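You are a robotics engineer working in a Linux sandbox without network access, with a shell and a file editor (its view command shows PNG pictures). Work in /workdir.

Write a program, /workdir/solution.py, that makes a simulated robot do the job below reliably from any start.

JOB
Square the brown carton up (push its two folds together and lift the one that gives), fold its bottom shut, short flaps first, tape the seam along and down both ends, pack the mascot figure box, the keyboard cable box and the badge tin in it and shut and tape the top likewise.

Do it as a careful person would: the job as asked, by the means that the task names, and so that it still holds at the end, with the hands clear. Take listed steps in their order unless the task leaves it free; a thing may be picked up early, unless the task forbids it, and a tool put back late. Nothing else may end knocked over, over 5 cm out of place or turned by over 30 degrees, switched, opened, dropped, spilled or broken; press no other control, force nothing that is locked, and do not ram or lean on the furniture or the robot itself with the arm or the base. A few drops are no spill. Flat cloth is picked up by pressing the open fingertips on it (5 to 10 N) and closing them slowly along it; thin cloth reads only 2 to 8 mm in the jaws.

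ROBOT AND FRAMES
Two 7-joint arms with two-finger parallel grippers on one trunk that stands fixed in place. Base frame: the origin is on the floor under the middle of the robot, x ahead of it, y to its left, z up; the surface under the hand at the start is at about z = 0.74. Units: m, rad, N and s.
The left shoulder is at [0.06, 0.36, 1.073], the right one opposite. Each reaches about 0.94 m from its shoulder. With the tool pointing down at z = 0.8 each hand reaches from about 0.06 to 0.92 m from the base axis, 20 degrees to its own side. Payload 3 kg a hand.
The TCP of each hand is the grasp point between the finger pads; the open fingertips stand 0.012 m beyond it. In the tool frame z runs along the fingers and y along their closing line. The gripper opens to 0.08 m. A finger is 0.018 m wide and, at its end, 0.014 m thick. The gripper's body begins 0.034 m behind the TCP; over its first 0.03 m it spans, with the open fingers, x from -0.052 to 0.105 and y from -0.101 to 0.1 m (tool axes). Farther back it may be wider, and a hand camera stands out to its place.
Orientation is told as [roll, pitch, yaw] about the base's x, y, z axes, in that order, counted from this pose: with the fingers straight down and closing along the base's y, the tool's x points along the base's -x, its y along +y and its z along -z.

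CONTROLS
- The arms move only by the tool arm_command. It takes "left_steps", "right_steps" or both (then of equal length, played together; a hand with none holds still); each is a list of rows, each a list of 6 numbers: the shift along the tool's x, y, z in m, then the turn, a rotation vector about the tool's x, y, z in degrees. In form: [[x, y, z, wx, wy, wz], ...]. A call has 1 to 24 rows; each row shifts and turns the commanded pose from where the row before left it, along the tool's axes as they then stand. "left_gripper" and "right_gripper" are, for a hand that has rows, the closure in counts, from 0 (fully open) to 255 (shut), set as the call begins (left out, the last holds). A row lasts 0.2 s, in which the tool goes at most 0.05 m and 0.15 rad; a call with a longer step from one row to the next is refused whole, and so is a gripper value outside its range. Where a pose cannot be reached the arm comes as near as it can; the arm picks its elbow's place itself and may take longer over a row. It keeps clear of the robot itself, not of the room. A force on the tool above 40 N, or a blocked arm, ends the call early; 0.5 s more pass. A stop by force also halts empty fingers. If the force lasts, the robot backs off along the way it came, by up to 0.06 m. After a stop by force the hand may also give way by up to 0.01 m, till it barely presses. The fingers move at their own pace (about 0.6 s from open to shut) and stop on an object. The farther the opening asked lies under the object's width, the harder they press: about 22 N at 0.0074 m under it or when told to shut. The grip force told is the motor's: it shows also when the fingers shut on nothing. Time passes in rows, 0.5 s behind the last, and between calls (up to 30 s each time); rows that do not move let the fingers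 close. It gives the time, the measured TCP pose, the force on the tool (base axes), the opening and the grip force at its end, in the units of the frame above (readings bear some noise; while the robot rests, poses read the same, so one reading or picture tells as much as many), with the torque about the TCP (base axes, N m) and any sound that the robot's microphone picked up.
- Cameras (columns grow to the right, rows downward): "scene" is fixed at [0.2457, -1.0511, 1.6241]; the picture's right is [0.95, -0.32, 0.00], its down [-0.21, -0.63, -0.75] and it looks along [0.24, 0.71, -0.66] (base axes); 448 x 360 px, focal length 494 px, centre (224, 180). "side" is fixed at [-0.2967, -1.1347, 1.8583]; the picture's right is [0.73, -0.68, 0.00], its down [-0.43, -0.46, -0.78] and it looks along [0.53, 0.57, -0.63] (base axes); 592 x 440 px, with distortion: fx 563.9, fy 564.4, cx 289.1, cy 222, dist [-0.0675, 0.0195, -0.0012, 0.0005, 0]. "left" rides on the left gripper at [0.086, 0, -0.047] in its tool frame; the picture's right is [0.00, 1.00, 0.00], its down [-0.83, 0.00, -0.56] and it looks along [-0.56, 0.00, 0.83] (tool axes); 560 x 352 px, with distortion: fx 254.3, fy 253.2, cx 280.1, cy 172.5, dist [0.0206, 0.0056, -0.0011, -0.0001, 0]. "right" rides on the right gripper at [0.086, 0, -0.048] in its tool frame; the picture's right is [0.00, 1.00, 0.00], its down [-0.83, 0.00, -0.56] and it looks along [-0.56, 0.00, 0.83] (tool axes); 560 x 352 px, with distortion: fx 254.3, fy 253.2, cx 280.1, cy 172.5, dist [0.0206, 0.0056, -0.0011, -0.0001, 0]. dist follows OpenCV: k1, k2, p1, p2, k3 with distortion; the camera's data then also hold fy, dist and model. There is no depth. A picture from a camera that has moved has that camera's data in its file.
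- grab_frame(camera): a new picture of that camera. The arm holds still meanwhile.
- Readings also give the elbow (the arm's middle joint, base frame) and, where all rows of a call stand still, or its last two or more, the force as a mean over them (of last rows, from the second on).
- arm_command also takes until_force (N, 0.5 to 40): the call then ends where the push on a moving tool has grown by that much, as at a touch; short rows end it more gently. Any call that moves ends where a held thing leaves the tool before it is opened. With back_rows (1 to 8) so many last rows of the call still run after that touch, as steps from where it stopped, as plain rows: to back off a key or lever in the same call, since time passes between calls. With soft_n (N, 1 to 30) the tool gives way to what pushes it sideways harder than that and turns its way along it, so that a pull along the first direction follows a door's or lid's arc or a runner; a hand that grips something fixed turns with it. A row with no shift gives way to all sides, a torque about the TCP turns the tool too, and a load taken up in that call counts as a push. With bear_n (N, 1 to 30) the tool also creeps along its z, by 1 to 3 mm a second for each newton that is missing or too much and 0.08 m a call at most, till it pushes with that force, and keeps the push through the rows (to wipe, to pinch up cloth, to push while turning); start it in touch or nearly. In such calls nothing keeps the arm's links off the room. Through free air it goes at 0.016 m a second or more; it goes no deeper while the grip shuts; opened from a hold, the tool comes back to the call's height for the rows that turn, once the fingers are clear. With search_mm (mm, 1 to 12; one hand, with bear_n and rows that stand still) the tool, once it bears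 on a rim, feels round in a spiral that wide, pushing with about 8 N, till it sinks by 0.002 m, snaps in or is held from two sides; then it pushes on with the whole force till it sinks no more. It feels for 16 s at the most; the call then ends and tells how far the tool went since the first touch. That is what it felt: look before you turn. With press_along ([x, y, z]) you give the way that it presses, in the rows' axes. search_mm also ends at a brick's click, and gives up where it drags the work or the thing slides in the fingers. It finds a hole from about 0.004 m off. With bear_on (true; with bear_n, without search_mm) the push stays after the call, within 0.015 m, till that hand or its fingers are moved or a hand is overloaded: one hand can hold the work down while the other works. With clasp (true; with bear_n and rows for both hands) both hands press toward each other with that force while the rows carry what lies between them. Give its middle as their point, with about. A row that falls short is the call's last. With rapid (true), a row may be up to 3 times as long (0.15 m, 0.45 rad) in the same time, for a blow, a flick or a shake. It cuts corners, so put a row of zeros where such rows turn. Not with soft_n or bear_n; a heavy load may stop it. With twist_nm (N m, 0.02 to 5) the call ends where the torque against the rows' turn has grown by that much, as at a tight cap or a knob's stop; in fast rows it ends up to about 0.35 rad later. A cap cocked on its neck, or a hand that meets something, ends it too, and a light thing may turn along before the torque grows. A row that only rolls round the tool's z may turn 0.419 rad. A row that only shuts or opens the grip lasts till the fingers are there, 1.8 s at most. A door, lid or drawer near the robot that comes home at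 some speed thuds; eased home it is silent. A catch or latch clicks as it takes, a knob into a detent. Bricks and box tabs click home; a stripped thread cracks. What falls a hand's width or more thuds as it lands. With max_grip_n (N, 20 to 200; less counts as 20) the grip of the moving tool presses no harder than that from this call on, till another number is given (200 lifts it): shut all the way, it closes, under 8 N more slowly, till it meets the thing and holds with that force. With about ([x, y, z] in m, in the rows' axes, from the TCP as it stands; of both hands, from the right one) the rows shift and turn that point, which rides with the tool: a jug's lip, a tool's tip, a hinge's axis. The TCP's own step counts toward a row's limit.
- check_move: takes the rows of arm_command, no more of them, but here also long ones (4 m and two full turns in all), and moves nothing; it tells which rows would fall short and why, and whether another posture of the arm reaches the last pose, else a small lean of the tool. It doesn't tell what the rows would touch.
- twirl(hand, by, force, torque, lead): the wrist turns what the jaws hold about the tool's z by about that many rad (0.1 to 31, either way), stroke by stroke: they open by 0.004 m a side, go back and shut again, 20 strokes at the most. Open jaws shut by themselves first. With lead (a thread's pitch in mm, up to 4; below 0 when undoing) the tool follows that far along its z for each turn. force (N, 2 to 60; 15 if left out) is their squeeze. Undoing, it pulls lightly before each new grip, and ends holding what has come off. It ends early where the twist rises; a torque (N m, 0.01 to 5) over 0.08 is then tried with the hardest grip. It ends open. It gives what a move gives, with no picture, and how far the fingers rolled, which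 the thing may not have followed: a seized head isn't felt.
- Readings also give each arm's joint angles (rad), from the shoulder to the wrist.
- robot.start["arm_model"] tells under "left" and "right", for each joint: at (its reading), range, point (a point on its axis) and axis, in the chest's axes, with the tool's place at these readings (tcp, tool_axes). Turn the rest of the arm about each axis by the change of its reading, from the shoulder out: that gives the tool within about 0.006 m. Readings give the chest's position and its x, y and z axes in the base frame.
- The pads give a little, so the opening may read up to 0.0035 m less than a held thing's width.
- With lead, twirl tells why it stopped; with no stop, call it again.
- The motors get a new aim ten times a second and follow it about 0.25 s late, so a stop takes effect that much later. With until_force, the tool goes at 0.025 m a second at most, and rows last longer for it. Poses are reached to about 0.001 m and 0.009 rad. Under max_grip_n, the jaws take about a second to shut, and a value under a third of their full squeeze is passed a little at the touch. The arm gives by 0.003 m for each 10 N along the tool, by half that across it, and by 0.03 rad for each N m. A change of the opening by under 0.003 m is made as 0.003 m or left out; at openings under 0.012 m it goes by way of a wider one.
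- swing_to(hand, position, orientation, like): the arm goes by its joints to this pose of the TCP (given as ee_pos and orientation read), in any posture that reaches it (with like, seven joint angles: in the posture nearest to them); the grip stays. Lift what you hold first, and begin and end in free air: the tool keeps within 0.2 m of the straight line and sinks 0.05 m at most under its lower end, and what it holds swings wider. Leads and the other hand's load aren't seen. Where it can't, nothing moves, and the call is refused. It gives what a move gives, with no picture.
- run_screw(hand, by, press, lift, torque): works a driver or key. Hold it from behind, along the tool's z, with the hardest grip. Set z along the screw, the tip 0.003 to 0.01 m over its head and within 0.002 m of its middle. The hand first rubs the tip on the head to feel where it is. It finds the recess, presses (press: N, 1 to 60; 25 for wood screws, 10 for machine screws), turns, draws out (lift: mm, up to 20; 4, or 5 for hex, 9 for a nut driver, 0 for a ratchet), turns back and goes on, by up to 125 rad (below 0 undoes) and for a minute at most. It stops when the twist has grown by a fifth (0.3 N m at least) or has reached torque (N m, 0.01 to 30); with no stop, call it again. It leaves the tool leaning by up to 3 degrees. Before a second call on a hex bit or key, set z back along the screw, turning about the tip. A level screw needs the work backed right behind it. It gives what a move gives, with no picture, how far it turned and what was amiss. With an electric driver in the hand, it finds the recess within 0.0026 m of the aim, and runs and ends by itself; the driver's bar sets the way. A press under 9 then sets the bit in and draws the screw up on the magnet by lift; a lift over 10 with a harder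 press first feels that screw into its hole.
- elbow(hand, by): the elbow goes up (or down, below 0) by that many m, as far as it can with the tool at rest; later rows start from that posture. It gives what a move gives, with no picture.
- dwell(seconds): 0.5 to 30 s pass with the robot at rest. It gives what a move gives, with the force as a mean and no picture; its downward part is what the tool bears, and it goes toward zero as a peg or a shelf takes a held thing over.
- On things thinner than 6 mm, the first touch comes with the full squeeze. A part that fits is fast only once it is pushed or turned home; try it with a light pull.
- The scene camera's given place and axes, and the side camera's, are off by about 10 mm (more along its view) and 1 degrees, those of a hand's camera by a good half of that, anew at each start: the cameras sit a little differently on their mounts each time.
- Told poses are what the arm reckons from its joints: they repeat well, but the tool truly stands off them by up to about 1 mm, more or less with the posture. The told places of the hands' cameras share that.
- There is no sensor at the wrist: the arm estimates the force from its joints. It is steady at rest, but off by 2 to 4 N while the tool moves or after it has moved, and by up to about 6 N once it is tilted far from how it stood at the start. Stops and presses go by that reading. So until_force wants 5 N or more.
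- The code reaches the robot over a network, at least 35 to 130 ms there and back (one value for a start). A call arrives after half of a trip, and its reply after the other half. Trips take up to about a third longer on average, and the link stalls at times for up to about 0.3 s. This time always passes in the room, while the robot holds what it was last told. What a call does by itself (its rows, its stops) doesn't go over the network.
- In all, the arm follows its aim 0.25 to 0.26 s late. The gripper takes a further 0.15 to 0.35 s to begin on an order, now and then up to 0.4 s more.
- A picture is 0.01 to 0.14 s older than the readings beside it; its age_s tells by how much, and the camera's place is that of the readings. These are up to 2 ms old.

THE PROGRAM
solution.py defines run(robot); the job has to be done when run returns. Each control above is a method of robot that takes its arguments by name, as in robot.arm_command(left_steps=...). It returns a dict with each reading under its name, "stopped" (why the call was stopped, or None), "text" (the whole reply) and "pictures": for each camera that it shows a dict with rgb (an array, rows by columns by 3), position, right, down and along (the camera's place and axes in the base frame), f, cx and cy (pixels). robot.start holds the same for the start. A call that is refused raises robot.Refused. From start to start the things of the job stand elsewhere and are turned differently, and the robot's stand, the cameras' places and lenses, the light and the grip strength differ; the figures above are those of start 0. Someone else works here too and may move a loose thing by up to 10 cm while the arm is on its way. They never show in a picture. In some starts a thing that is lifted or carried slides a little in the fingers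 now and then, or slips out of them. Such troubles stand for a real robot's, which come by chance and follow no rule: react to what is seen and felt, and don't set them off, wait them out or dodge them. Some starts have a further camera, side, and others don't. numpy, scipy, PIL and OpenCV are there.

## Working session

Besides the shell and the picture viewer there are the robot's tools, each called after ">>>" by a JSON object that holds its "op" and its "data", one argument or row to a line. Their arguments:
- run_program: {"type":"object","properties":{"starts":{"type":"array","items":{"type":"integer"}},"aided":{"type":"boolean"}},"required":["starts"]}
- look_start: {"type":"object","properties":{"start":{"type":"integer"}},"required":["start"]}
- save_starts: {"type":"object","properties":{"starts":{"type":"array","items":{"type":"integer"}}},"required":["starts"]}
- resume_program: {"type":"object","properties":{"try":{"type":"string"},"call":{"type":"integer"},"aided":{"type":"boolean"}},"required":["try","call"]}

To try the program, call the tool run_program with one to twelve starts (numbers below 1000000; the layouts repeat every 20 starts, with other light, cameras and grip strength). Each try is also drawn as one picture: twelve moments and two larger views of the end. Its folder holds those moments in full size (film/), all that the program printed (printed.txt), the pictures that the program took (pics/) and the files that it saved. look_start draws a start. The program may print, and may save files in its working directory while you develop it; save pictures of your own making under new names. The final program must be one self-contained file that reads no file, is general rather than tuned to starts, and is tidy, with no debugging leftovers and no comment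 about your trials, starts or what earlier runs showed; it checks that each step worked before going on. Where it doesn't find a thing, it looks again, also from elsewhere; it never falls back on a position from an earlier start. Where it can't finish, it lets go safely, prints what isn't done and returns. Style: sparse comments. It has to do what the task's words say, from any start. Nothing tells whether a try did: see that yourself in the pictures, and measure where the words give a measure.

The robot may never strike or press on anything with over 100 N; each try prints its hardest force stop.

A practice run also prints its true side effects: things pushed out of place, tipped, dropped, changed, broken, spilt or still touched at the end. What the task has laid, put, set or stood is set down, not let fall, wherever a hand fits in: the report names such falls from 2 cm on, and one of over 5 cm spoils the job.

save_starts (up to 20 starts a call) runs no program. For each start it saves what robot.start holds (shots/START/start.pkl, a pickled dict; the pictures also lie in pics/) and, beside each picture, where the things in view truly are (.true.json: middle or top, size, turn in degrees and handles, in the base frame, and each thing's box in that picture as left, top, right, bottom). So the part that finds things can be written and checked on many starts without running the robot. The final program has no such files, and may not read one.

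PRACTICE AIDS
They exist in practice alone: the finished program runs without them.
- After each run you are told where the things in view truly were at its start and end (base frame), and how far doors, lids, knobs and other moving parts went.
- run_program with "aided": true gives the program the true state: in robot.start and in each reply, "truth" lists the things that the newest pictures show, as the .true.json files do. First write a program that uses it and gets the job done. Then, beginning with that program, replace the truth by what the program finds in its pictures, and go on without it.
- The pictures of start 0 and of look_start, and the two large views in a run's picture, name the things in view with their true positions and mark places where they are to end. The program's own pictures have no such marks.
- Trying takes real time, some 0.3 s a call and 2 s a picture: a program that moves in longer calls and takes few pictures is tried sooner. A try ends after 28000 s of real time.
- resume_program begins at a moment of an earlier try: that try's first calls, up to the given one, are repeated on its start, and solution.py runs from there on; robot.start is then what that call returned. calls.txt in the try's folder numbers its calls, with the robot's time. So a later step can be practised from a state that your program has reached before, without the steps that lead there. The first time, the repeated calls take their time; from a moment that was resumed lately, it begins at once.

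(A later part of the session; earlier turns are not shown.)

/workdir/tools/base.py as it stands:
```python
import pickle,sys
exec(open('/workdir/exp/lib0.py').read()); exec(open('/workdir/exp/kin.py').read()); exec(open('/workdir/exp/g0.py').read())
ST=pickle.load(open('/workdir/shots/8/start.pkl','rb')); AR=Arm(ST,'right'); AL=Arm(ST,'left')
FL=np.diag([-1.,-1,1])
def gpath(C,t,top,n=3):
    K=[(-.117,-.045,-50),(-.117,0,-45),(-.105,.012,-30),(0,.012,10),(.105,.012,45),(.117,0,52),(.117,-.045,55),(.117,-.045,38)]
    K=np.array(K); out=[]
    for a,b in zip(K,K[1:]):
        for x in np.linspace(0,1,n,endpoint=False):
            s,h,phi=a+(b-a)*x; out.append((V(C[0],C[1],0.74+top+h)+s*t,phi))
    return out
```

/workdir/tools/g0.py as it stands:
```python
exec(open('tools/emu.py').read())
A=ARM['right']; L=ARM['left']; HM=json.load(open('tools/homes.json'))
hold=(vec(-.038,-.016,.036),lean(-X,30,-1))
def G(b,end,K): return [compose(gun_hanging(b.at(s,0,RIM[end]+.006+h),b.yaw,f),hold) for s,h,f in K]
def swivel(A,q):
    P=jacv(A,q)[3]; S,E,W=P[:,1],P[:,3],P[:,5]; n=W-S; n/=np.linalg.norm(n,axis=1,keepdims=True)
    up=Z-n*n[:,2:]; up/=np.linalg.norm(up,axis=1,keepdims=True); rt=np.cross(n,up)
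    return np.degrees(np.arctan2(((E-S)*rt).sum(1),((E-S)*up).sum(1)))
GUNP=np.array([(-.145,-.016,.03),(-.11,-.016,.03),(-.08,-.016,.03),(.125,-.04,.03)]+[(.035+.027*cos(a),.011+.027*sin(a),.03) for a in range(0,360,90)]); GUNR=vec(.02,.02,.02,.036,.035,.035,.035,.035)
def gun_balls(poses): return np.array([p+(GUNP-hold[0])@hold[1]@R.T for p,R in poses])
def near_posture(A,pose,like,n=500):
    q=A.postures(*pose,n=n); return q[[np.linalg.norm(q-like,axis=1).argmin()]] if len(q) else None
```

```bash
cd /workdir && cat src/base.py src/shapes.py
```

```text
"""Squares a flat carton up, shuts and tapes its bottom, packs three things, shuts and tapes its top."""
from functools import partial

import cv2
import numpy as np
from scipy.optimize import least_squares
from scipy.spatial.transform import Rotation

X, Y, Z = np.eye(3)
HANDS = ('left', 'right')
SIDE = {'left': 1, 'right': -1}
DOWN = np.diag([-1.0, 1.0, -1.0])
TIP = 0.012
OPEN, SHUT = 0, 255
SHOULDER = {h: np.array([0.06, 0.36 * s, 1.073]) for h, s in SIDE.items()}
TABLE, CLEAR = 0.74, 1.08
OWN_SIDE = {'left': np.array([0.42, 0.25, CLEAR]), 'right': np.array([0.46, -0.52, CLEAR])}


class Trouble(Exception):
    pass


def check(condition, otherwise):
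    if not condition:
        raise Trouble(otherwise)


# ---------------------------------------------------------------- geometry

def vec(*values):
    return np.array(values, float)


def unit(v):
    return v / np.linalg.norm(v)


def cos(deg):
    return np.cos(np.radians(deg))


def sin(deg):
    return np.sin(np.radians(deg))


def rot(axis, deg):
    return Rotation.from_rotvec(unit(axis) * np.radians(deg)).as_matrix()


def heading(deg):
    return vec(cos(deg), sin(deg), 0)


def bearing(v):
    return np.degrees(np.arctan2(v[1], v[0]))


def wrap(deg, period=360):
    return (deg + period / 2) % period - period / 2


def frame(z, x=None, y=None):
    z = unit(z)
    x = unit(np.cross(y, z) if x is None else x - z * (x @ z))
    return np.column_stack([x, np.cross(z, x), z])


def down(yaw=0):
    return rot(Z, yaw) @ DOWN


def lean(toward, deg, camera=1):
    """Tool pointing down, its wrist leaning `toward`; the camera on that side (1) or opposite (-1)."""
    return frame(-cos(deg) * Z - sin(deg) * toward, x=camera * (cos(deg) * toward - sin(deg) * Z))


def touching(point, normal, R):
    """Pose in which the fingertips' foremost edge lies on a surface."""
    return point - R @ vec(-0.009 * np.clip(8 * normal @ R[:, 0], -1, 1), 0, TIP), R


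def shifted(pose, by):
    return pose[0] + by, pose[1]


def angle_between(a, b):
    return Rotation.from_matrix(a[1].T @ b[1]).magnitude()


def between(a, b, n):
    turn = Rotation.from_matrix(a[1].T @ b[1]).as_rotvec()
    return [(a[0] + (b[0] - a[0]) * k, a[1] @ Rotation.from_rotvec(turn * k).as_matrix())
            for k in np.arange(1, n + 1) / n]


def ramp(keys, steps):
    """Rows of numbers through the keys, no column changing by more than its step."""
    keys = np.array(keys, float)
    out = [keys[0]]
    for a, b in zip(keys, keys[1:]):
        n = max(1, int(np.ceil(np.max(np.abs(b - a) / steps))))
        out += [a + (b - a) * k / n for k in range(1, n + 1)]
    return out


def counts(opening):
    return int(round(255 * (1 - opening / 0.08)))


# ---------------------------------------------------------------- the arms

class Arms:
    def __init__(self, robot):
        self.robot = robot
        self.now = robot.start
        self.heard = ''
        self.aim = {h: self.pose(h) for h in HANDS}

    def pose(self, hand):
        R = Rotation.from_euler('xyz', self.now[hand + '_orientation']).as_matrix() @ DOWN
        return vec(*self.now[hand + '_ee_pos']), R

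    def force(self, hand):
        return vec(*self.now[hand + '_force'])

    def width(self, hand):
        return self.now[hand + '_width']

    def call(self, name, **args):
        try:
            reply = getattr(self.robot, name)(**args)
        except self.robot.Refused as refusal:
            raise Trouble(str(refusal)) from refusal
        if 'left_ee_pos' in reply:
            self.now = reply
        self.heard += str(reply.get('heard', ''))
        return reply

    def rows(self, start, poses):
        out = []
        for (p0, R0), (p1, R1) in zip([start] + poses, poses):
            turn = Rotation.from_matrix(R0.T @ R1).as_rotvec(degrees=True)
            out.append([float(v) for v in np.r_[R0.T @ (p1 - p0), turn]])
        return out

    def move(self, step=0.045, grip=None, must=True, left=None, right=None, **options):
        """Takes the hands together through their poses; tells whether they got to the end."""
        goals = {h: g if isinstance(g, list) else [g] for h, g in zip(HANDS, (left, right)) if g is not None}
        paths = {h: [self.aim[h]] for h in goals}
        for k in range(max(map(len, goals.values()))):
            legs = {h: (paths[h][-1], g[min(k, len(g) - 1)]) for h, g in goals.items()}
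            n = max(max(np.linalg.norm(b[0] - a[0]) / step, angle_between(a, b) / 0.14) for a, b in legs.values())
            for h, (a, b) in legs.items():
                paths[h] += between(a, b, max(1, int(np.ceil(n - 1e-6))))
        for i in range(1, len(next(iter(paths.values()))), 24):
            args = {h + '_steps': self.rows(p[i - 1], p[i:i + 24]) for h, p in paths.items()}
            args.update({h + '_gripper': g for h, g in (grip or {}).items()})
            reply = self.call('arm_command', **args, **options)
            why = reply['stopped'] or next((k for k in reply if 'out of reach' in k), None)
            for h, p in paths.items():
                self.aim[h] = self.pose(h) if why else p[i:i + 24][-1]
            if why and must:
                raise Trouble(why)
            if why:
                return False
        return True

    def play(self, moments, step=0.045, **options):
        return self.move(step, **{h: [m[h] for m in moments] for h in moments[0]}, **options)

    def lag(self, hand):
        """How far what the hand touches keeps it from its aim."""
        return self.pose(hand)[0] - self.aim[hand][0]

    def rise(self, *hands):
        """Takes the hands up clear of everything: straight, or else slanting toward their own sides."""
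        for share in (0, 0.15, 0.3):
            low = {h: (vec(*(p + share * (OWN_SIDE[h] - p))[:2], CLEAR), R)
                   for h, (p, R) in self.aim.items() if h in hands and p[2] < CLEAR - 0.001}
            if not low or self.move(must=False, **low):
                return True
        return False

    def grip(self, **args):
        closure = {h: args.pop(h) for h in HANDS if h in args}
        self.move(grip=closure, **{h: [self.aim[h]] * 2 for h in closure}, **args)

    def pressed_apart(self, direction):
        return abs((self.lag('left') - self.lag('right')) @ direction)

    def holds(self, hand, width):
        return 0.45 * width < self.width(hand) < width + 0.006

    def swing(self, hand, pose, wrist=None, swivel=0):
        """Goes by the joints, so as to arrive with the elbow up and the wrist as asked or unwound."""
        toward = bearing(pose[0] - SHOULDER[hand])
        spin = wrap(SIDE[hand] * (bearing(-pose[1][:, 0]) - toward) + 45) - 45
        like = (swivel - SIDE[hand] * np.radians(toward), 0.2, -swivel, 2.2, *(wrist or (0, 0.9, np.radians(spin))))
        try:
            reply = self.call('swing_to', hand=hand, position=pose[0].tolist(), like=[float(v) for v in like],
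                              orientation=Rotation.from_matrix(pose[1] @ DOWN).as_euler('xyz').tolist())
        except Trouble:
            note('REFUSED', hand)
            return self.move(**{hand: pose})
        self.aim[hand] = self.pose(hand) if reply['stopped'] else pose
        if reply['stopped']:
            raise Trouble(reply['stopped'])

    def travel(self, wrist=None, grip=None, **poses):
        """Up clear of everything, across and down to the poses."""
        check(self.rise(*poses), 'a hand does not get clear')
        for h in sorted(poses, key=lambda h: SIDE[h] * (self.aim[h][0] - poses[h][0])[1]):
            above = vec(*poses[h][0][:2], max(poses[h][0][2], CLEAR)), poses[h][1]
            if np.linalg.norm(above[0] - self.aim[h][0]) > 0.04 or angle_between(above, self.aim[h]) > 0.2:
                self.swing(h, above, wrist)
        self.move(grip=grip, **poses)


# ---------------------------------------------------------------- the things, and the hands' poses on them

HALF_LONG, HALF_WIDE, WALL, FLAP, BOARD = 0.105, 0.075, 0.101, 0.076, 0.0036
END, FACE = HALF_LONG + BOARD, HALF_WIDE + BOARD
HINGE = HALF_WIDE + BOARD / 2
RIM = {'bottom': 0.173, 'top': 0.099}
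ITEMS = {'mascot figure box': (0.110, 0.052, 0.042), 'keyboard cable box': (0.100, 0.050, 0.032),
         'badge tin': (0.054, 0.054, 0.030)}
ITEM_COLOURS = dict(zip(ITEMS, ('purple', 'teal', 'red')))
TRAY = (0.150, 0.300, 0.006)
# in the frame of the lying tape gun: x toward its nose, z up from the table
ROLL, ROLLER, HANDLE = vec(0.035, 0.011, 0.03), vec(0.1415, -0.049, 0.029), vec(-0.038, -0.016, 0.036)
GUN_LEAN, HANDLE_WIDTH, TAPING_YAW = 26, 0.022, 123


class Place:
    """A spot on the table with a heading u (v is to the left of u), and what is known of the thing there."""

    def __init__(self, x, y, yaw, **traits):
        self.x, self.y, self.yaw = x, y, yaw
        self.__dict__.update(traits)
        self.u, self.v = heading(yaw), heading(yaw + 90)
        self.spot = np.array([[x, y, yaw]], float)

    def at(self, u=0, v=0, z=0):
        return vec(self.x, self.y, TABLE + z) + u * self.u + v * self.v

    def moved(self, u=0, v=0, turn=0):
        return Place(*self.at(u, v)[:2], self.yaw + turn)

    def toward(self, other, k):
        return Place(self.x + k * (other.x - self.x), self.y + k * (other.y - self.y),
                     self.yaw + k * wrap(other.yaw - self.yaw))

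    def gap(self, other, period=360):
        return np.hypot(self.x - other.x, self.y - other.y) + 0.002 * abs(wrap(self.yaw - other.yaw, period))


ORIGIN = Place(0, 0, 0)


CAMERA_AT = vec(0.086, 0, -0.0475)
CAMERA_AXES = np.column_stack([Y, unit(vec(-0.8264, 0, -0.563)), unit(vec(-0.563, 0, 0.8264))])


def viewing(eye, target, yaw):
    """Hand pose that puts its camera at eye, looking at target, the hand turned by yaw."""
    along = unit(target - eye)
    right = heading(yaw + 90)
    right = unit(right - along * (right @ along))
    R = np.column_stack([right, np.cross(along, right), along]) @ CAMERA_AXES.T
    return eye - R @ CAMERA_AT, R


def on_flat(spot, height):
    """Both hands upright, either side of a spot whose heading runs from the left hand to the right."""
    return {h: touching(spot.at(-0.11 * s, 0, 2 * BOARD + height), Z, lean(-s * spot.u, 0)) for h, s in SIDE.items()}


def squeeze(flat, angle, rock, left_lean, right_lean, press):
    """Hands on the two folds of the carton, opened by angle and rocked onto its lower crease."""
    crease, u = flat.at(0.03, 0, 0.0033), flat.u
    press -= 0.0033 * min(1, angle / 60)
    left, right = lean(-u, left_lean), lean(u, right_lean)
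    return {'left': (crease + 2 * HALF_LONG * (sin(rock) * Z - cos(rock) * u) + press * u
                     + left @ vec(0.009, 0, -0.011), left),
            'right': (crease + 2 * HALF_WIDE * (sin(angle - rock) * Z + cos(angle - rock) * u) - press * u
                      + right @ vec(0.009, 0, -0.0085), right)}


SQUEEZE = ((2, 0, 0, -12, 0.009), (12, 0, 0, -11, 0.009), (40, 0, 0, 0, 0.002), (60, 12, 5, 0, 0.001),
           (90, 32, 12, 0, 0), (128, 54, 27, 10, 0), (133, 52, 38, 25, 0), (135, 45.6, 50, 45, 0.003))


def upend(place, height, turn, spread=0):
    """Hands on the fully squeezed carton, its middle over the place and turned toward standing."""
    angle, rock, left_lean, right_lean, press = SQUEEZE[-1]
    middle = sum(p for p, _ in squeeze(place, *SQUEEZE[-1]).values()) / 2
    ease = 250 * spread
    K = rot(-place.u, turn)
    hands = squeeze(place, angle, rock, left_lean - ease, right_lean - ease, press - spread)
    return {h: (place.at(z=height) + K @ (p - middle), K @ R) for h, (p, R) in hands.items()}


def over_near_flap(box, rim, above=0):
    return box.at(0, HINGE, rim + FLAP - 0.014 + above), lean(box.u, 0)


def on_short_flaps(box, rim, inward, height):
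    """One open finger of each hand on a short flap."""
    hands = {}
    for h, s in SIDE.items():
        R = rot(box.v, 10 * s) @ frame(-Z, y=box.u)
        hands[h] = box.at(s * (0.107 - inward), 0, rim + height) - R @ vec(0, -s * 0.04, TIP), R
    return hands


def across_short_flaps(box, rim, height):
    return touching(box.at(0, 0.03, rim + height), Z, lean(box.v, 0))


def pinching_long_flap(box, rim, hand, angle, back=0):
    """The left hand takes the far flap, the right hand the near one, each from its own end."""
    s = SIDE[hand]
    K = rot(box.u, -s * angle)
    return box.at(0, -s * HINGE, rim + 0.004) + K @ (0.062 * Z + s * (0.093 + back) * box.u), K @ lean(s * box.u, 72, -1)


def on_long_flaps(box, rim, angle, above=0):
    """Shut fingers of the left hand on the outer face of the far flap, of the right hand on the near one."""
    out = HINGE + 0.012 - 0.052 * sin(angle)
    return {h: touching(box.at(0.055 * s, -s * out, rim + 0.006 + 0.052 * cos(angle) + above), Z, lean(s * box.u, 22))
            for h, s in SIDE.items()}


def on_seam(box, rim, along, height):
    return touching(box.at(along, 0, rim + 0.006 + height), Z, lean(box.u, 13))


def at_walls(place, half, rim, slant, gap, height=0):
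    """Open fingers against two opposite walls, half from the middle along the place's heading."""
    return {h: touching(place.at(s * (half + gap), 0, rim - 0.028 + height), s * place.u, lean(s * place.u, slant))
            for h, s in SIDE.items()}


def compose(a, b):
    return a[0] + a[1] @ b[0], a[1] @ b[1]


def on_handle(angle, slid=vec(0, 0, 0), sag=0):
    """Pose of the hand in the frame of the tape gun."""
    return HANDLE + slid, rot(Z, -sag) @ lean(-X, angle, -1)


def gun_resting(gun, above=0, tipped=0):
    """Pose of the tape gun: on its plate, standing on its roll and its tail (tipped by 90) or on its hub (180)."""
    R = rot(heading(gun.yaw + 21.7), -tipped) @ rot(Z, gun.yaw)
    return gun.at(z=above + 0.0508 * sin(tipped) + 0.029 * abs(cos(tipped))) - 0.029 * R[:, 2], R


def gun_on_roll(gun, above):
    """Pose of the tape gun set up on its roll, with its tail in the air."""
    R = rot(Z, gun.yaw) @ rot(X, -10) @ rot(Y, 30) @ rot(X, -90)
    return gun.at(ROLL[0], 0, above + 0.057) - R @ ROLL, R


def rolling(box, along, height, tilt):
    """Pose of the tape gun with its roller over the seam's line and its handle tilted toward the travel."""
    R = rot(Z, box.yaw + 90) @ rot(X, tilt) @ rot(Y, 90)
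    return box.at(along, 0, RIM[box.up] + 0.006 + height) - R @ ROLLER, R


def clasp(place, height, roll, left_gap, right_gap):
    """Fingertips on both end walls: the left pair turns the carton, the right tip is its pivot."""
    point, u = place.at(z=height), place.u
    pivot = lean(rot(Z, 8) @ -u, 77, -1)
    corner = vec(0.009, 0.008 * np.sign(pivot[:, 1] @ u), TIP)
    return {'left': touching(point + (END + left_gap) * u, u, rot(u, roll) @ lean(u, 77, -1)),
            'right': (point - (END + right_gap) * u - pivot @ corner, pivot)}


def on_item(item, slant, depth, yaw):
    toward = heading(yaw)
    return item.at(z=item.base + item.size[2] - depth) + (item.size[0] / 2 - 0.008) * toward * (slant > 0), lean(toward, slant)


def in_box(box, tilt, along, height):
    """The near flap passes between the hand and its camera."""
    return box.at(along, HINGE - 0.038, height), rot(-box.v, tilt) @ rot(box.u, 18) @ frame(-Z, y=box.u)


# ---------------------------------------------------------------- room on the table

def lattice(low, high, step=0.02):
    axes = [np.linspace(a, b, 1 + int(np.ceil((b - a) / step))) for a, b in zip(low, high)]
    return np.stack(np.meshgrid(*axes), -1).reshape(-1, len(axes))


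HAND_POINTS = np.vstack([lattice(*corners) for corners in (
    ((-0.009, -0.04, -0.034), (0.009, 0.04, TIP)), ((-0.022, -0.1, -0.034), (0.022, 0.1, -0.034)),
    ((-0.03, -0.1, -0.1), (0.03, 0.1, -0.046)),
    ((-0.052, -0.017, -0.08), (-0.04, 0.017, -0.042)), ((0.072, -0.02, -0.075), (0.108, 0.02, -0.042)),
    ((-0.04, -0.04, -0.3), (0.04, 0.04, -0.11)))])


def hand_points(*poses):
    poses = [q for pose in poses for q in (pose.values() if isinstance(pose, dict) else [pose])]
    return np.vstack([p + HAND_POINTS @ R.T for p, R in poses])


def outline(half_u, half_v):
    points = lattice((-half_u, -half_v, TABLE + 0.003), (half_u, half_v, TABLE + 0.003))
    return points[(np.abs(points[:, :2]) > vec(half_u, half_v) - 0.001).any(1)]


def underside(*clouds):
    points = np.vstack(clouds)
    points = points[np.argsort(points[:, 2])]
    return points[np.unique(np.round(points[:, :2] / 0.012), axis=0, return_index=True)[1]]


def solid(place, size, base=0, radius=0, tilt=0):
    R = np.column_stack([place.u, place.v, Z]) @ rot(X, tilt)
    return place.at(z=base) + R[:, 2] * size[2] / 2, R, vec(*size) / 2 - vec(radius, radius, 0), radius


def gun_solids(gun):
    return [solid(gun.moved(-0.088, -0.016), (0.13, 0.02, 0.044)), solid(gun.moved(*ROLL[:2]), (0.108, 0.108, 0.055), radius=0.054),
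            solid(gun.moved(0.11, -0.035), (0.09, 0.055, 0.056))]


def leaflet_solid(foot):
    return solid(foot.moved(0, 0.002), (0.42, 0.004, 0.285), tilt=-20)


def item_solid(name, item):
    return solid(item, item.size, item.base, item.size[0] / 2 if 'tin' in name else 0)


def distance(points, solids):
    least = np.full(points.shape[:-1], 1.0, np.float32)
    for centre, R, half, radius in solids:
        q = np.abs((points - centre.astype(np.float32)) @ R.astype(np.float32)) - half.astype(np.float32)
        side = np.hypot(np.maximum(q[..., 0], 0), np.maximum(q[..., 1], 0)) + np.minimum(q[..., :2].max(-1), 0) - radius
        least = np.minimum(least, np.hypot(np.maximum(side, 0), np.maximum(q[..., 2], 0))
                           + np.minimum(np.maximum(side, q[..., 2]), 0))
    return least


def spread(points, spots):
    """Points given about the origin, as they lie at each spot (x, y, yaw)."""
    c, s = cos(spots[:, 2:]), sin(spots[:, 2:])
    x, y, z = points.T
    return np.stack(np.broadcast_arrays(spots[:, :1] + c * x - s * y, spots[:, 1:2] + s * x + c * y, z), -1)


def room(shape, spots, solids):
    parts = np.array_split(spots, 1 + len(spots) // 200)
    return np.concatenate([distance(spread(shape, part).astype(np.float32), solids).min(1) for part in parts])


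def leeway(moments, spots=ORIGIN.spot):
    """How far the wrists stay from being too near to, or too far from, their shoulders."""
    spans = []
    for h, (p, R) in [hand for moment in moments for hand in moment.items()]:
        tcp, wrist = spread(np.array([p, p - 0.207 * R[:, 2]]), spots).transpose(1, 0, 2)
        axis, arm = (tcp - wrist) / 0.207, wrist - SHOULDER[h]
        spans.append(np.hypot((arm * axis).sum(1), np.linalg.norm(np.cross(arm, axis), axis=1) - 0.088))
    return np.minimum(np.min(spans, 0) - 0.24, 0.7 - np.max(spans, 0))


def in_reach(moments, spots):
    margins = leeway(moments, spots)
    return spots[margins >= min(0, margins.max())]
```

```bash
cd /workdir && cat src/view.py src/sight.py
```

```text
# ---------------------------------------------------------------- pictures

# ranges of log(red / green) and log(blue / green), counted from the table top's
COLOURS = {'brown': ((0.035, 0.62), (-1.2, 0.05)), 'red': ((0.36, 3), (-0.12, 0.6)), 'purple': ((-0.2, 0.4), (0.5, 3)),
           'teal': ((-3, -0.4), (0, 1)), 'plain': ((-0.3, -0.07), (0.12, 0.48)), 'orange': ((0.16, 0.7), (-1.5, -0.16))}


class View:
    """An undistorted picture from a hand's camera."""

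    def __init__(self, hand, picture, opening=0.08):
        self.hand = hand
        self.focal, self.centre = vec(picture['f'], picture.get('fy', picture['f'])), vec(picture['cx'], picture['cy'])
        lens = np.array([[self.focal[0], 0, self.centre[0]], [0, self.focal[1], self.centre[1]], [0, 0, 1]])
        self.size = picture['rgb'].shape[1::-1]
        maps = cv2.initUndistortRectifyMap(lens, vec(*picture.get('dist', (0, 0, 0, 0))), None, lens, self.size, cv2.CV_32FC1)
        self.rgb = cv2.remap(np.ascontiguousarray(picture['rgb']), *maps, cv2.INTER_CUBIC, borderMode=cv2.BORDER_REPLICATE)
        self.smooth = cv2.GaussianBlur(self.rgb.astype(np.float32), (0, 0), 0.8)
        logs = np.log(cv2.GaussianBlur(self.smooth, (0, 0), 0.8) + 4)
        self.tint = logs[..., ::2] - logs[..., 1:2]
        axes = np.column_stack([picture[k] for k in ('right', 'down', 'along')])
        self.told = self.eye, self.axes = vec(*picture['position']), Rotation.from_matrix(axes).as_matrix()
        rays = self.rays(np.stack(np.meshgrid(*map(np.arange, self.size)), -1))
        free = (rays[..., 1] < 0.29) | (np.abs(rays[..., 0]) < 5.1 * opening - 0.12)
        self.free = np.pad(free[4:-4, 4:-4], 4).astype(np.float32)

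    def rays(self, pixels):
        return np.concatenate([(pixels - self.centre) / self.focal, np.ones_like(pixels[..., :1])], -1)

    def mounted(self, error):
        return self.told[0] + self.told[1] @ error[3:], self.told[1] @ Rotation.from_rotvec(error[:3]).as_matrix()

    def correct(self, error, table_tint):
        self.eye, self.axes = self.mounted(error)
        self.tint -= table_tint
        return self

    def project(self, points):
        q = (points - self.eye) @ self.axes
        return q[..., :2] / np.maximum(q[..., 2:], 1e-3) * self.focal + self.centre

    def sees(self, points, faces=()):
        """Which points are in the picture, clear of the fingers and not behind one of the faces."""
        seen = sample(self.free, self.project(points)) > 0.99
        for corner, a, b in faces:
            normal, sight = np.cross(a, b), points - self.eye
            k = (corner - self.eye) @ normal / (sight @ normal + 1e-12)
            on = (self.eye + k[:, None] * sight - corner) @ np.linalg.pinv([a, b])
            seen &= ~((k < 0.985) & (np.abs(on - 0.5) < 0.5).all(1))
        return seen

    def mask(self, colour):
        low, high = np.transpose(COLOURS[colour])
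        return ((self.tint > low) & (self.tint < high)).all(-1).astype(np.float32)

    def likeness(self, colour):
        """Highest on the borders of what has the colour, and lower within it."""
        mask = cv2.GaussianBlur(self.mask(colour), (0, 0), 2.2)
        return (0.4 * mask + 4.4 * np.hypot(*np.gradient(mask))) * self.free

    def edges_near(self, points, tangents, reach):
        """For each point of a line: the picture's normal, the best edge along it, and whether there is one."""
        pixels = self.project(points)
        along = self.project(points + 0.002 * tangents) - pixels
        along /= np.linalg.norm(along, axis=1, keepdims=True) + 1e-9
        normal, steps = along[:, ::-1] * (-1, 1), np.arange(-reach - 2, reach + 3)
        strip = pixels[:, None] + steps[:, None] * normal[:, None]
        profile = np.mean([sample(self.smooth, strip + k * along[:, None]) for k in (-3, -1.5, 0, 1.5, 3)], 0)
        slope = (profile[:, 2:] - profile[:, :-2]) / (profile[:, 2:] + profile[:, :-2] + 30)
        strength = np.hypot(slope.mean(-1), 5 * slope.std(-1))
        before, here, after = strength[:, :-2], strength[:, 1:-1], strength[:, 2:]
        peak = (here >= before) & (here > after) & (here > 0.02)
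        offsets = steps[2:-2] + (after - before) / np.maximum(4 * here - 2 * before - 2 * after, 1e-6)
        best = np.argmax(peak * np.sqrt(np.minimum(here, 0.12)) * np.exp(-0.7 * (steps[2:-2] / reach) ** 2), 1)
        rows = np.arange(len(points))
        return normal, pixels + offsets[rows, best, None] * normal, peak[rows, best]


def sample(image, pixels):
    flat = np.clip(pixels, -9, 9999).astype(np.float32).reshape(len(pixels), -1, 2)
    return cv2.remap(image, flat, None, cv2.INTER_LINEAR).reshape(pixels.shape[:-1] + image.shape[2:])


def mount_errors(views):
    """How each hand's camera truly sits, from the features that the views share."""
    sift, found = cv2.SIFT_create(2000, contrastThreshold=0.012, enable_precise_upscale=True), []
    for view in views:
        grey = cv2.cvtColor(view.rgb, cv2.COLOR_RGB2GRAY)
        keys, marks = sift.detectAndCompute(cv2.convertScaleAbs(grey, alpha=130 / np.median(grey)), view.free.astype(np.uint8))
        found.append((view.rays(cv2.KeyPoint_convert(keys)), marks))
    pairs = [(i, j, found[i][0][a.queryIdx], found[j][0][a.trainIdx]) for i in range(len(views)) for j in range(i)
             for a, b in cv2.BFMatcher().knnMatch(found[i][1], found[j][1], k=2) if a.distance < 0.75 * b.distance]
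    i, j, first, second = map(np.array, zip(*pairs))

    def misses(x):
        eyes, axes = map(np.array, zip(*[v.mounted(x.reshape(2, 6)[HANDS.index(v.hand)]) for v in views]))
        a, b, base = np.einsum('nij,nj->ni', axes[i], first), np.einsum('nij,nj->ni', axes[j], second), eyes[i] - eyes[j]
        na, nb = np.cross(base, a), np.cross(base, b)
        return views[0].focal[0] * (na * b).sum(1) / np.sqrt((na * na + nb * nb).sum(1))

    x = np.zeros(12)
    for scale in (4, 1.5, 0.5):
        x = least_squares(lambda x: np.r_[misses(x), x / 0.03], x, loss='cauchy', f_scale=scale, x_scale=0.01).x
    return dict(zip(HANDS, x.reshape(2, 6)))


def table_tint(views):
    points = lattice((0.42, -0.65, TABLE), (0.8, 0.45, TABLE), 0.01)
    tints = np.vstack([sample(view.tint, view.project(points))[view.sees(points)] for view in views])
    crowd = (np.abs(tints[::50, None] - tints[::5]) < 0.025).all(2).sum(1)
    return np.median(tints[(np.abs(tints - tints[::50][np.argmax(crowd)]) < 0.035).all(1)], 0)


# ---------------------------------------------------------------- wire models: lines, and faces that may hide them

def loop(corners):
    return list(zip(corners, [*corners[1:], corners[0]]))


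def circle(centre, radius):
    return loop([centre + radius * 1.003 * heading(a) for a in range(0, 360, 10)])


def block(size, base=0, middle=vec(0, 0, 0)):
    foot = [middle + vec(su * size[0] / 2, sv * size[1] / 2, base) for su, sv in ((1, 1), (-1, 1), (-1, -1), (1, -1))]
    up = size[2] * Z
    return (loop(foot) + loop([p + up for p in foot]) + [(p, p + up) for p in foot],
            [(p, q - p, up) for p, q in loop(foot)] + [(foot[0] + up, foot[1] - foot[0], foot[3] - foot[0])])


def flat_model():
    quarter = np.array([(0.181, 0, 0), (0.181, 0.05, 0), (0.1775, 0.051, 0), (0.1775, 0.1262, 0), (0, 0.1262, 0)]) + 0.008 * Z
    return [(quarter[k] * (u, v, 1), quarter[k + 1] * (u, v, 1)) for k in (0, 2, 3) for u in (1, -1) for v in (1, -1)], []


def gun_model(tipped, red_only=False):
    def ring(radius):
        return circle(vec(*ROLL[:2], 0.005), radius)[2:16] if tipped == 180 else circle(vec(*ROLL[:2], 0.054), radius)

    handle, faces = block((0.128, 0.02, 0.028), 0.014, vec(-0.0885, -0.016, 0))
    plate = loop([vec(x, y, 1) / 1000 for x, y in ((-37.5, 23.5), (68, 24), (148, -45), (142, -55), (100, -45), (-37.5, -33))])
    lines = ring(0.037) + {0: handle[4:8], 90: handle[2::4] + handle[9:11], 180: handle[:3]}[tipped]
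    lines += [] if red_only else ring(0.0535) + {0: [], 90: plate[3:5], 180: plate}[tipped]
    p, R = gun_resting(ORIGIN, -TABLE, tipped)
    faces = np.array(faces + block((0.088, 0.088, 0.044), 0.007, ROLL * (1, 1, 0))[1]) @ R.T
    faces[:, 0] += p
    return p + np.array(lines) @ R.T, faces


def item_model(name, size, base):
    return (circle((base + size[2]) * Z, size[0] / 2), []) if 'tin' in name else block(size, base)


def leaflet_model():
    up = rot(X, -20) @ Z * 0.16
    left, right = vec(-0.21, 0, 0.001), vec(0.21, 0, 0.001)
    return [(left, right), (left, left + up), (right, right + up)], []


def carton_model(rim, skew, *angles):
    """Four lines for each flap (the short ones first), then the walls' lines."""
    lines, faces = [], []
    for side, angle in zip((X, -X, Y, -Y), angles):
        long = abs(side[1])
        hinge = side * (HINGE if long else END - BOARD / 2) + (rim + 0.004 * long) * Z
        half, out = np.cross(Z, side) * (END - 0.002 if long else HALF_WIDE - 0.002), FLAP * (cos(angle) * Z - sin(angle) * side)
        lines += loop([hinge - half, hinge + half, hinge + out + half, hinge + out - half])
        faces.append((hinge - half, 2 * half, out))
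    walls = block((2 * END - 0.002, 2 * FACE - 0.002, rim + 0.003), 0.001)
    shear = np.array([X, heading(90 + skew), Z])
    return np.array(lines + walls[0][:4] + walls[0][8:]) @ shear, np.array(faces + walls[1][:4]) @ shear


def tipped_model():
    """The open carton lying on a long wall, its shut end at the origin and its flaps along v."""
    lines, faces = (part @ rot(X, -90).T for part in carton_model(RIM['top'], 0, 0, 0, 0, 0))
    faces[:, 0] += FACE * Z
    return lines[showing((0, 0, 0, 0))] + FACE * Z, faces


def showing(angles):
    """Numbers of the carton model's lines that show as edges."""
    shut = min(angles[2:]) > 78
    return [4 * k + line for k, angle in enumerate(angles) for line in range(4)
            if not (line == 0 and angle < 25 or shut and (k < 2 or line == 2))] + list(range(16, 24))


def placed(model, x, y, yaw):
    lines, faces = (np.reshape(part, (-1, n, 3)) @ rot(Z, yaw).T for part, n in zip(model, (2, 3)))
    faces[:, 0] += (x, y, TABLE)
    return lines + (x, y, TABLE), faces


def stations(lines, spacing):
    """Evenly spaced stations on the lines: the line of each and how far along it."""
    ends = np.r_[0, np.cumsum(np.linalg.norm(lines[:, 1] - lines[:, 0], axis=1))]
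    at = np.interp(np.arange(spacing / 2, ends[-1], spacing), ends, np.arange(len(ends)))
    return at.astype(int), at[:, None] % 1


def points_on(lines, index, part):
    return lines[index, 0] * (1 - part) + lines[index, 1] * part


def sweep(views, colour, model, near, span, yaws, rival=0.85, step=0.005):
    """The few places within span of near at which the model's level lines best match the colour's borders."""
    lines = np.array(model[0])
    lines = lines[np.abs(lines[:, 0, 2] - lines[:, 1, 2]) < 0.9 * np.linalg.norm(lines[:, 0] - lines[:, 1], axis=1)]
    points = points_on(lines, *stations(lines, np.ptp(lines) / 14))
    levels = np.round(points[:, 2] / 0.008).astype(int)
    margin, n = int(np.linalg.norm(points[:, :2], axis=1).max() / step) + 2, 2 * int(span / step) + 1
    axis = (np.arange(n + 2 * margin) - margin - n // 2) * step
    grid = near.at() + axis[:, None, None] * X + axis[:, None] * Y
    images = [np.dstack([view.likeness(colour), view.free]) for view in views]
    maps = {k: sum(sample(image, view.project(grid + points[levels == k, 2].mean() * Z)) for view, image in zip(views, images))
            for k in set(levels)}
    found = []
    for yaw in yaws:
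        cells = np.round((points @ rot(Z, yaw).T)[:, :2] / step).astype(int) + margin
        total = sum(maps[k][i:i + n, j:j + n] for k, (i, j) in zip(levels, cells))
        score = total[..., 0] / (total[..., 1] + 0.15 * len(points) * len(views))
        i, j = np.unravel_index(np.argmax(score), score.shape)
        found.append((score[i, j], Place(*grid[margin + i, margin + j, :2], yaw)))
    best = []
    for score, place in sorted(found, key=lambda f: -f[0]):
        if score > rival * max(s for s, _ in found) and all(place.gap(other) > 0.025 for other in best):
            best.append(place)
    return best[:3]


def support(views, lines, faces, spacing=0.008):
    """How many of the stations in view lie on an edge of the pictures, and how many are in view."""
    index, part = stations(lines, spacing)
    points, tangents, counted = points_on(lines, index, part), directions(lines)[index], np.zeros(2)
    for view in views:
        seen = view.sees(points, faces)
        if seen.any():
            _, edges, found = view.edges_near(points[seen], tangents[seen], 2)
            counted += (found * np.exp(-((edges - view.project(points[seen])) ** 2).sum(1) / 8)).sum(), seen.sum()
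    return counted


def directions(lines):
    spans = lines[:, 1] - lines[:, 0]
    return spans / np.linalg.norm(spans, axis=1, keepdims=True)


def fit(views, build, start, doubt, reaches=(7, 4, 2, 2)):
    """Moves the model that build makes of its numbers onto the pictures' edges; gives the numbers and the share that matches."""
    x = start = vec(*start)
    index, part = stations(build(*x)[0], 0.008)
    for reach in reaches:
        lines, faces = build(*x)
        points, tangents, matches = points_on(lines, index, part), directions(lines)[index], []
        for view in views:
            seen = np.flatnonzero(view.sees(points, faces))
            if len(seen):
                normals, edges, found = view.edges_near(points[seen], tangents[seen], reach)
                matches.append((view, seen[found], normals[found], edges[found]))

        def misses(x):
            points = points_on(build(*x)[0], index, part)
            off = np.concatenate([[]] + [((view.project(points[k]) - edges) * normals).sum(1) for view, k, normals, edges in matches])
            return np.r_[(x - start) / doubt, 0.5 * off / (1 + (off / (0.6 + 0.25 * reach)) ** 2) ** 0.35]

        x = least_squares(misses, x, x_scale=doubt, max_nfev=8).x
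    hits, seen = support(views, *build(*x))
    return x, hits / (seen + 5)


# ---------------------------------------------------------------- finding things

# angles of the short and of the long flaps from upright
STATES = {'open': (0, 0), 'shorts': (61, 0), 'ajar': (86, 44), 'shut': (90, 90)}
MIDDLE, WHOLE_TABLE, NEARBY = Place(0.55, -0.12, 0), 0.55, 0.13
MATCH = 0.6


def locate(views, colour, model, near, span, yaws):
    """The best place for a rigid model, with the share of it that matches there."""
    seeds = sweep(views, colour, model, near, span, yaws) + [near] * (span <= NEARBY)
    fits = [fit(views, lambda *x: placed(model, *x), seed.spot[0], (0.02, 0.02, 10)) for seed in seeds]
    x, share = max(fits, key=lambda f: f[1], default=(near.spot[0], 0))
    note('share', colour, share)
    return Place(*x, share=share)


def if_sure(place, least=MATCH):
    return place if place.share > least else None


def brightness(views, points):
    seen = np.array([view.sees(points) for view in views])
    values = np.array([sample(view.smooth, view.project(points)).sum(1) for view in views])
    return (values * seen).sum(0) / np.maximum(seen.sum(0), 1e-6)


def find_table_edge(views):
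    xs = np.arange(0.21, 0.5, 0.005)
    light = vec(*[np.median(brightness(views, lattice((x, -0.5, TABLE), (x, 0.3, TABLE), 0.01))) for x in xs])
    return xs[np.argmax(light[4:] - light[:-4])] + 0.025


def find_leaflet(views):
    return if_sure(locate(views, 'plain', leaflet_model(), MIDDLE.moved(0.2), 0.35, range(-130, -49, 4)))


def find_tray(views):
    return if_sure(locate(views, 'plain', block(TRAY), MIDDLE.moved(0, 0.25), 0.35, range(0, 180, 5)))


def find_flat(views, near, span):
    """The heading of the flat carton runs from the fold that is nearer to the slits in its upper layer."""
    def slits(yaw):
        flat = Place(found.x, found.y, yaw)
        return min(brightness(views, np.array([flat.at(u, v, 0.01) for v in (-0.11, -0.09, -0.07, 0.07, 0.09, 0.11)])).mean()
                   for u in np.arange(-0.038, -0.021, 0.002))

    found = locate(views, 'brown', flat_model(), near, span, range(0, 180, 4))
    yaw = min((wrap(found.yaw + k + 90) - 90 for k in (0, 180)), key=slits)
    return if_sure(Place(found.x, found.y, yaw, share=found.share, up='flat'), 0.5)


def find_gun(views, near, span):
    """After a fall the tape gun may rest in any of its three ways."""
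    def trial(tipped, seed):
        x, share = fit(views, lambda *x: placed(gun_model(tipped), *x), seed.spot[0], (0.02, 0.02, 10))
        p, R = gun_resting(Place(*x), 0, tipped)
        handle = p + lattice((-0.12, -0.016, 0.029), (-0.05, -0.016, 0.029), 0.005) @ R.T
        red = max((sample(view.mask('red'), view.project(handle)) * view.sees(handle)).mean() for view in views)
        note('share', tipped, share, red)
        return Place(*x, share=share * min(1, 0.4 + red), tipped=tipped)

    found = [trial(0, near)]
    for tipped in (0, 90, 180):
        if max(gun.share for gun in found) < 0.8:
            seeds = sweep(views, 'red', gun_model(tipped, True), near, max(span, 0.3), range(-180, 180, 5), 0.7)
            found += [trial(tipped, seed) for seed in seeds]
    return if_sure(max(found, key=lambda gun: gun.share), 0.45)


def find_hold(view, hand):
    """Lean of the hand on the tape gun's handle and how far it has slid there, from the dark ring round the hub."""
    hub, radii = vec(*ROLL[:2], 0.054), np.arange(0.02, 0.054, 0.0002)
    p, R = on_handle(GUN_LEAN + 2)
    points = hub + radii[:, None, None] * np.array([heading(a) for a in range(0, 360, 4)])
    pixels = view.project(hand[0] + (points - p) @ R @ hand[1].T)
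    light = cv2.blur(sample(view.smooth, pixels).sum(-1), (1, 5)) + 10
    dark = light[10:-10] / np.minimum(light[:-20], light[20:])
    spokes = np.flatnonzero(dark.min(0) < 0.75)
    rays = view.rays(pixels[10 + dark.argmin(0)[spokes], spokes]) @ view.axes.T

    def misses(x):
        p, R = on_handle(x[0], x[1:])
        eye, sights = p + R @ hand[1].T @ (view.eye - hand[0]), rays @ hand[1] @ R.T
        off = (np.linalg.norm(eye + sights * (hub[2] - eye[2]) / sights[:, 2:] - hub, axis=1) - 0.037) / 0.0005
        return np.r_[(x - (GUN_LEAN + 2, 0, 0, 0)) / (8, 0.01, 0.005, 0.001), off / (1 + off ** 2) ** 0.35]

    best = least_squares(misses, vec(GUN_LEAN + 2, 0, 0, 0), x_scale=(1, 0.001, 0.001, 0.001))
    note('ring', best.x * (1, 1e3, 1e3, 1e3), (np.abs(best.fun[4:]) < 0.8).sum(), len(spokes))
    return (best.x[0], best.x[1:] * (1, 0, 1)) if (np.abs(best.fun[4:]) < 0.8).sum() > 30 else None


def find_item(views, near, span, name, tray):
    """The place has the size as the thing lies and the height of its foot."""
    def lying(size):
        base, place = TRAY[2], near
        for width in (span, 0.02):
            place = locate(views, ITEM_COLOURS[name], item_model(name, size, base), place, width,
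                           [0] if 'tin' in name else range(0, 180, 6))
            base = TRAY[2] * (not tray or distance(place.at(z=0.003), [solid(tray, TRAY)]) < 0.005)
        return Place(place.x, place.y, place.yaw * ('tin' not in name), size=size, base=base, share=place.share)

    a, b, c = ITEMS[name]
    flat = lying((a, b, c))
    on_edge = flat if 'tin' in name else lying((a, c, b))
    return if_sure(on_edge if on_edge.share > flat.share + 0.04 else flat)


def shows_inside(colour, views, box):
    """Whether something of the colour is seen through the carton's mouth."""
    mouth = lattice((-0.1, -0.07, RIM['top']), (0.1, 0.07, RIM['top']), 0.003) @ rot(Z, box.yaw).T + box.at()
    area = max((sample(view.mask(colour), view.project(mouth)) * view.sees(mouth)).sum() for view in views) * 0.003 ** 2
    note('inside', colour, area * 1e6)
    return area > 0.0002


def flap_angle(views, x, rim, k):
    """Tries one flap at all angles."""
    def score(angle):
        lines, faces = placed(carton_model(rim, *x[3:4 + k], angle, *x[5 + k:]), *x[:3])
        hits, seen = support(views, lines[4 * k + 1:4 * k + 4:1 + (angle > 78 and k > 1)], faces)
        facing = max(abs(unit(np.cross(*faces[k, 1:])) @ unit(view.eye - faces[k, 0])) for view in views)
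        return (hits + 4) / (seen + 16) * min(1, 0.7 + 3 * facing) - 0.002 * abs(angle - x[4 + k])

    return max(range(-6, 93, 3), key=score)


def fit_box(views, rim, x, *reaches):
    shown = showing(x[4:])

    def build(x, y, yaw, *shape):
        lines, faces = placed(carton_model(rim, *shape), x, y, yaw)
        return lines[shown], faces

    return fit(views, build, x, (0.02, 0.02, 10, 4 if x[4] < 25 else 0.3, 2, 2, 2, 2), *reaches)


def find_standing(views, near, span, end, state):
    """The place has the angles of the flaps: the short ones at +u and -u, then the long ones at +v and -v."""
    rim, fits = RIM[end], [(np.zeros(8), 0)]
    for name in sorted(STATES, key=lambda name: name != state):
        angles = np.repeat(STATES[name], 2)
        model = carton_model(rim, 0, *angles)[0][showing(angles)], []
        for seed in sweep(views, 'brown', model, near, span, range(0, 180, 4))[:2]:
            fits.append(fit_box(views, rim, (*seed.spot[0], 0, *angles)))
            x = fits[-1][0].copy()
            for k in (2, 3, 0, 1):
                x[4 + k] = flap_angle(views, x, rim, k) if k > 1 or max(x[6:]) < 25 else 88
            fits.append(fit_box(views, rim, (*x[:3], x[3] * (x[4] < 25), *x[4:]), (4, 2, 2)))
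        x, share = max(fits, key=lambda f: f[1])
        if share > MATCH + 0.1:
            break
    note('share', end, share, x[3:])
    return if_sure(Place(*x[:3], share=share, up=end, flaps=x[4:]))


def find_carton(views, near, span, ways, state):
    """Each way that it may rest is 'flat', 'side', or the end that is up."""
    best = None
    for up in ways:
        if up == 'flat':
            found = find_flat(views, near, span)
        elif up == 'side':
            found = if_sure(locate(views, 'brown', tipped_model(), near, span + 0.05, range(40, 141, 4)))
        else:
            found = find_standing(views, near, span, up, state)
        if found and (not best or found.share > best.share):
            best = Place(found.x, found.y, found.yaw, share=found.share, up=up, flaps=getattr(found, 'flaps', None))
        if best and best.share > MATCH + 0.1:
            break
    return best


def shows_tape(views, box):
    """Whether tape runs from down the carton's right end wall to beyond the middle of the seam."""
    top = RIM[box.up] + 0.007
    faces = placed(block((2 * END, 2 * FACE, top)), *box.spot[0])[1]

    def share(path):
        points = np.array([box.at(u, v, z) for u, z in path for v in (-0.008, 0.008)])
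        return np.max([view.sees(points, faces) * sample(view.mask('orange'), view.project(points)) for view in views], 0).mean()

    seam, wall = share([(u, top) for u in np.arange(-0.102, 0.01, 0.002)]), share([(-END, top - z) for z in np.arange(0.01, 0.045, 0.002)])
    note('tape', seam, wall)
    return seam > 0.94 and wall > 0.8
```

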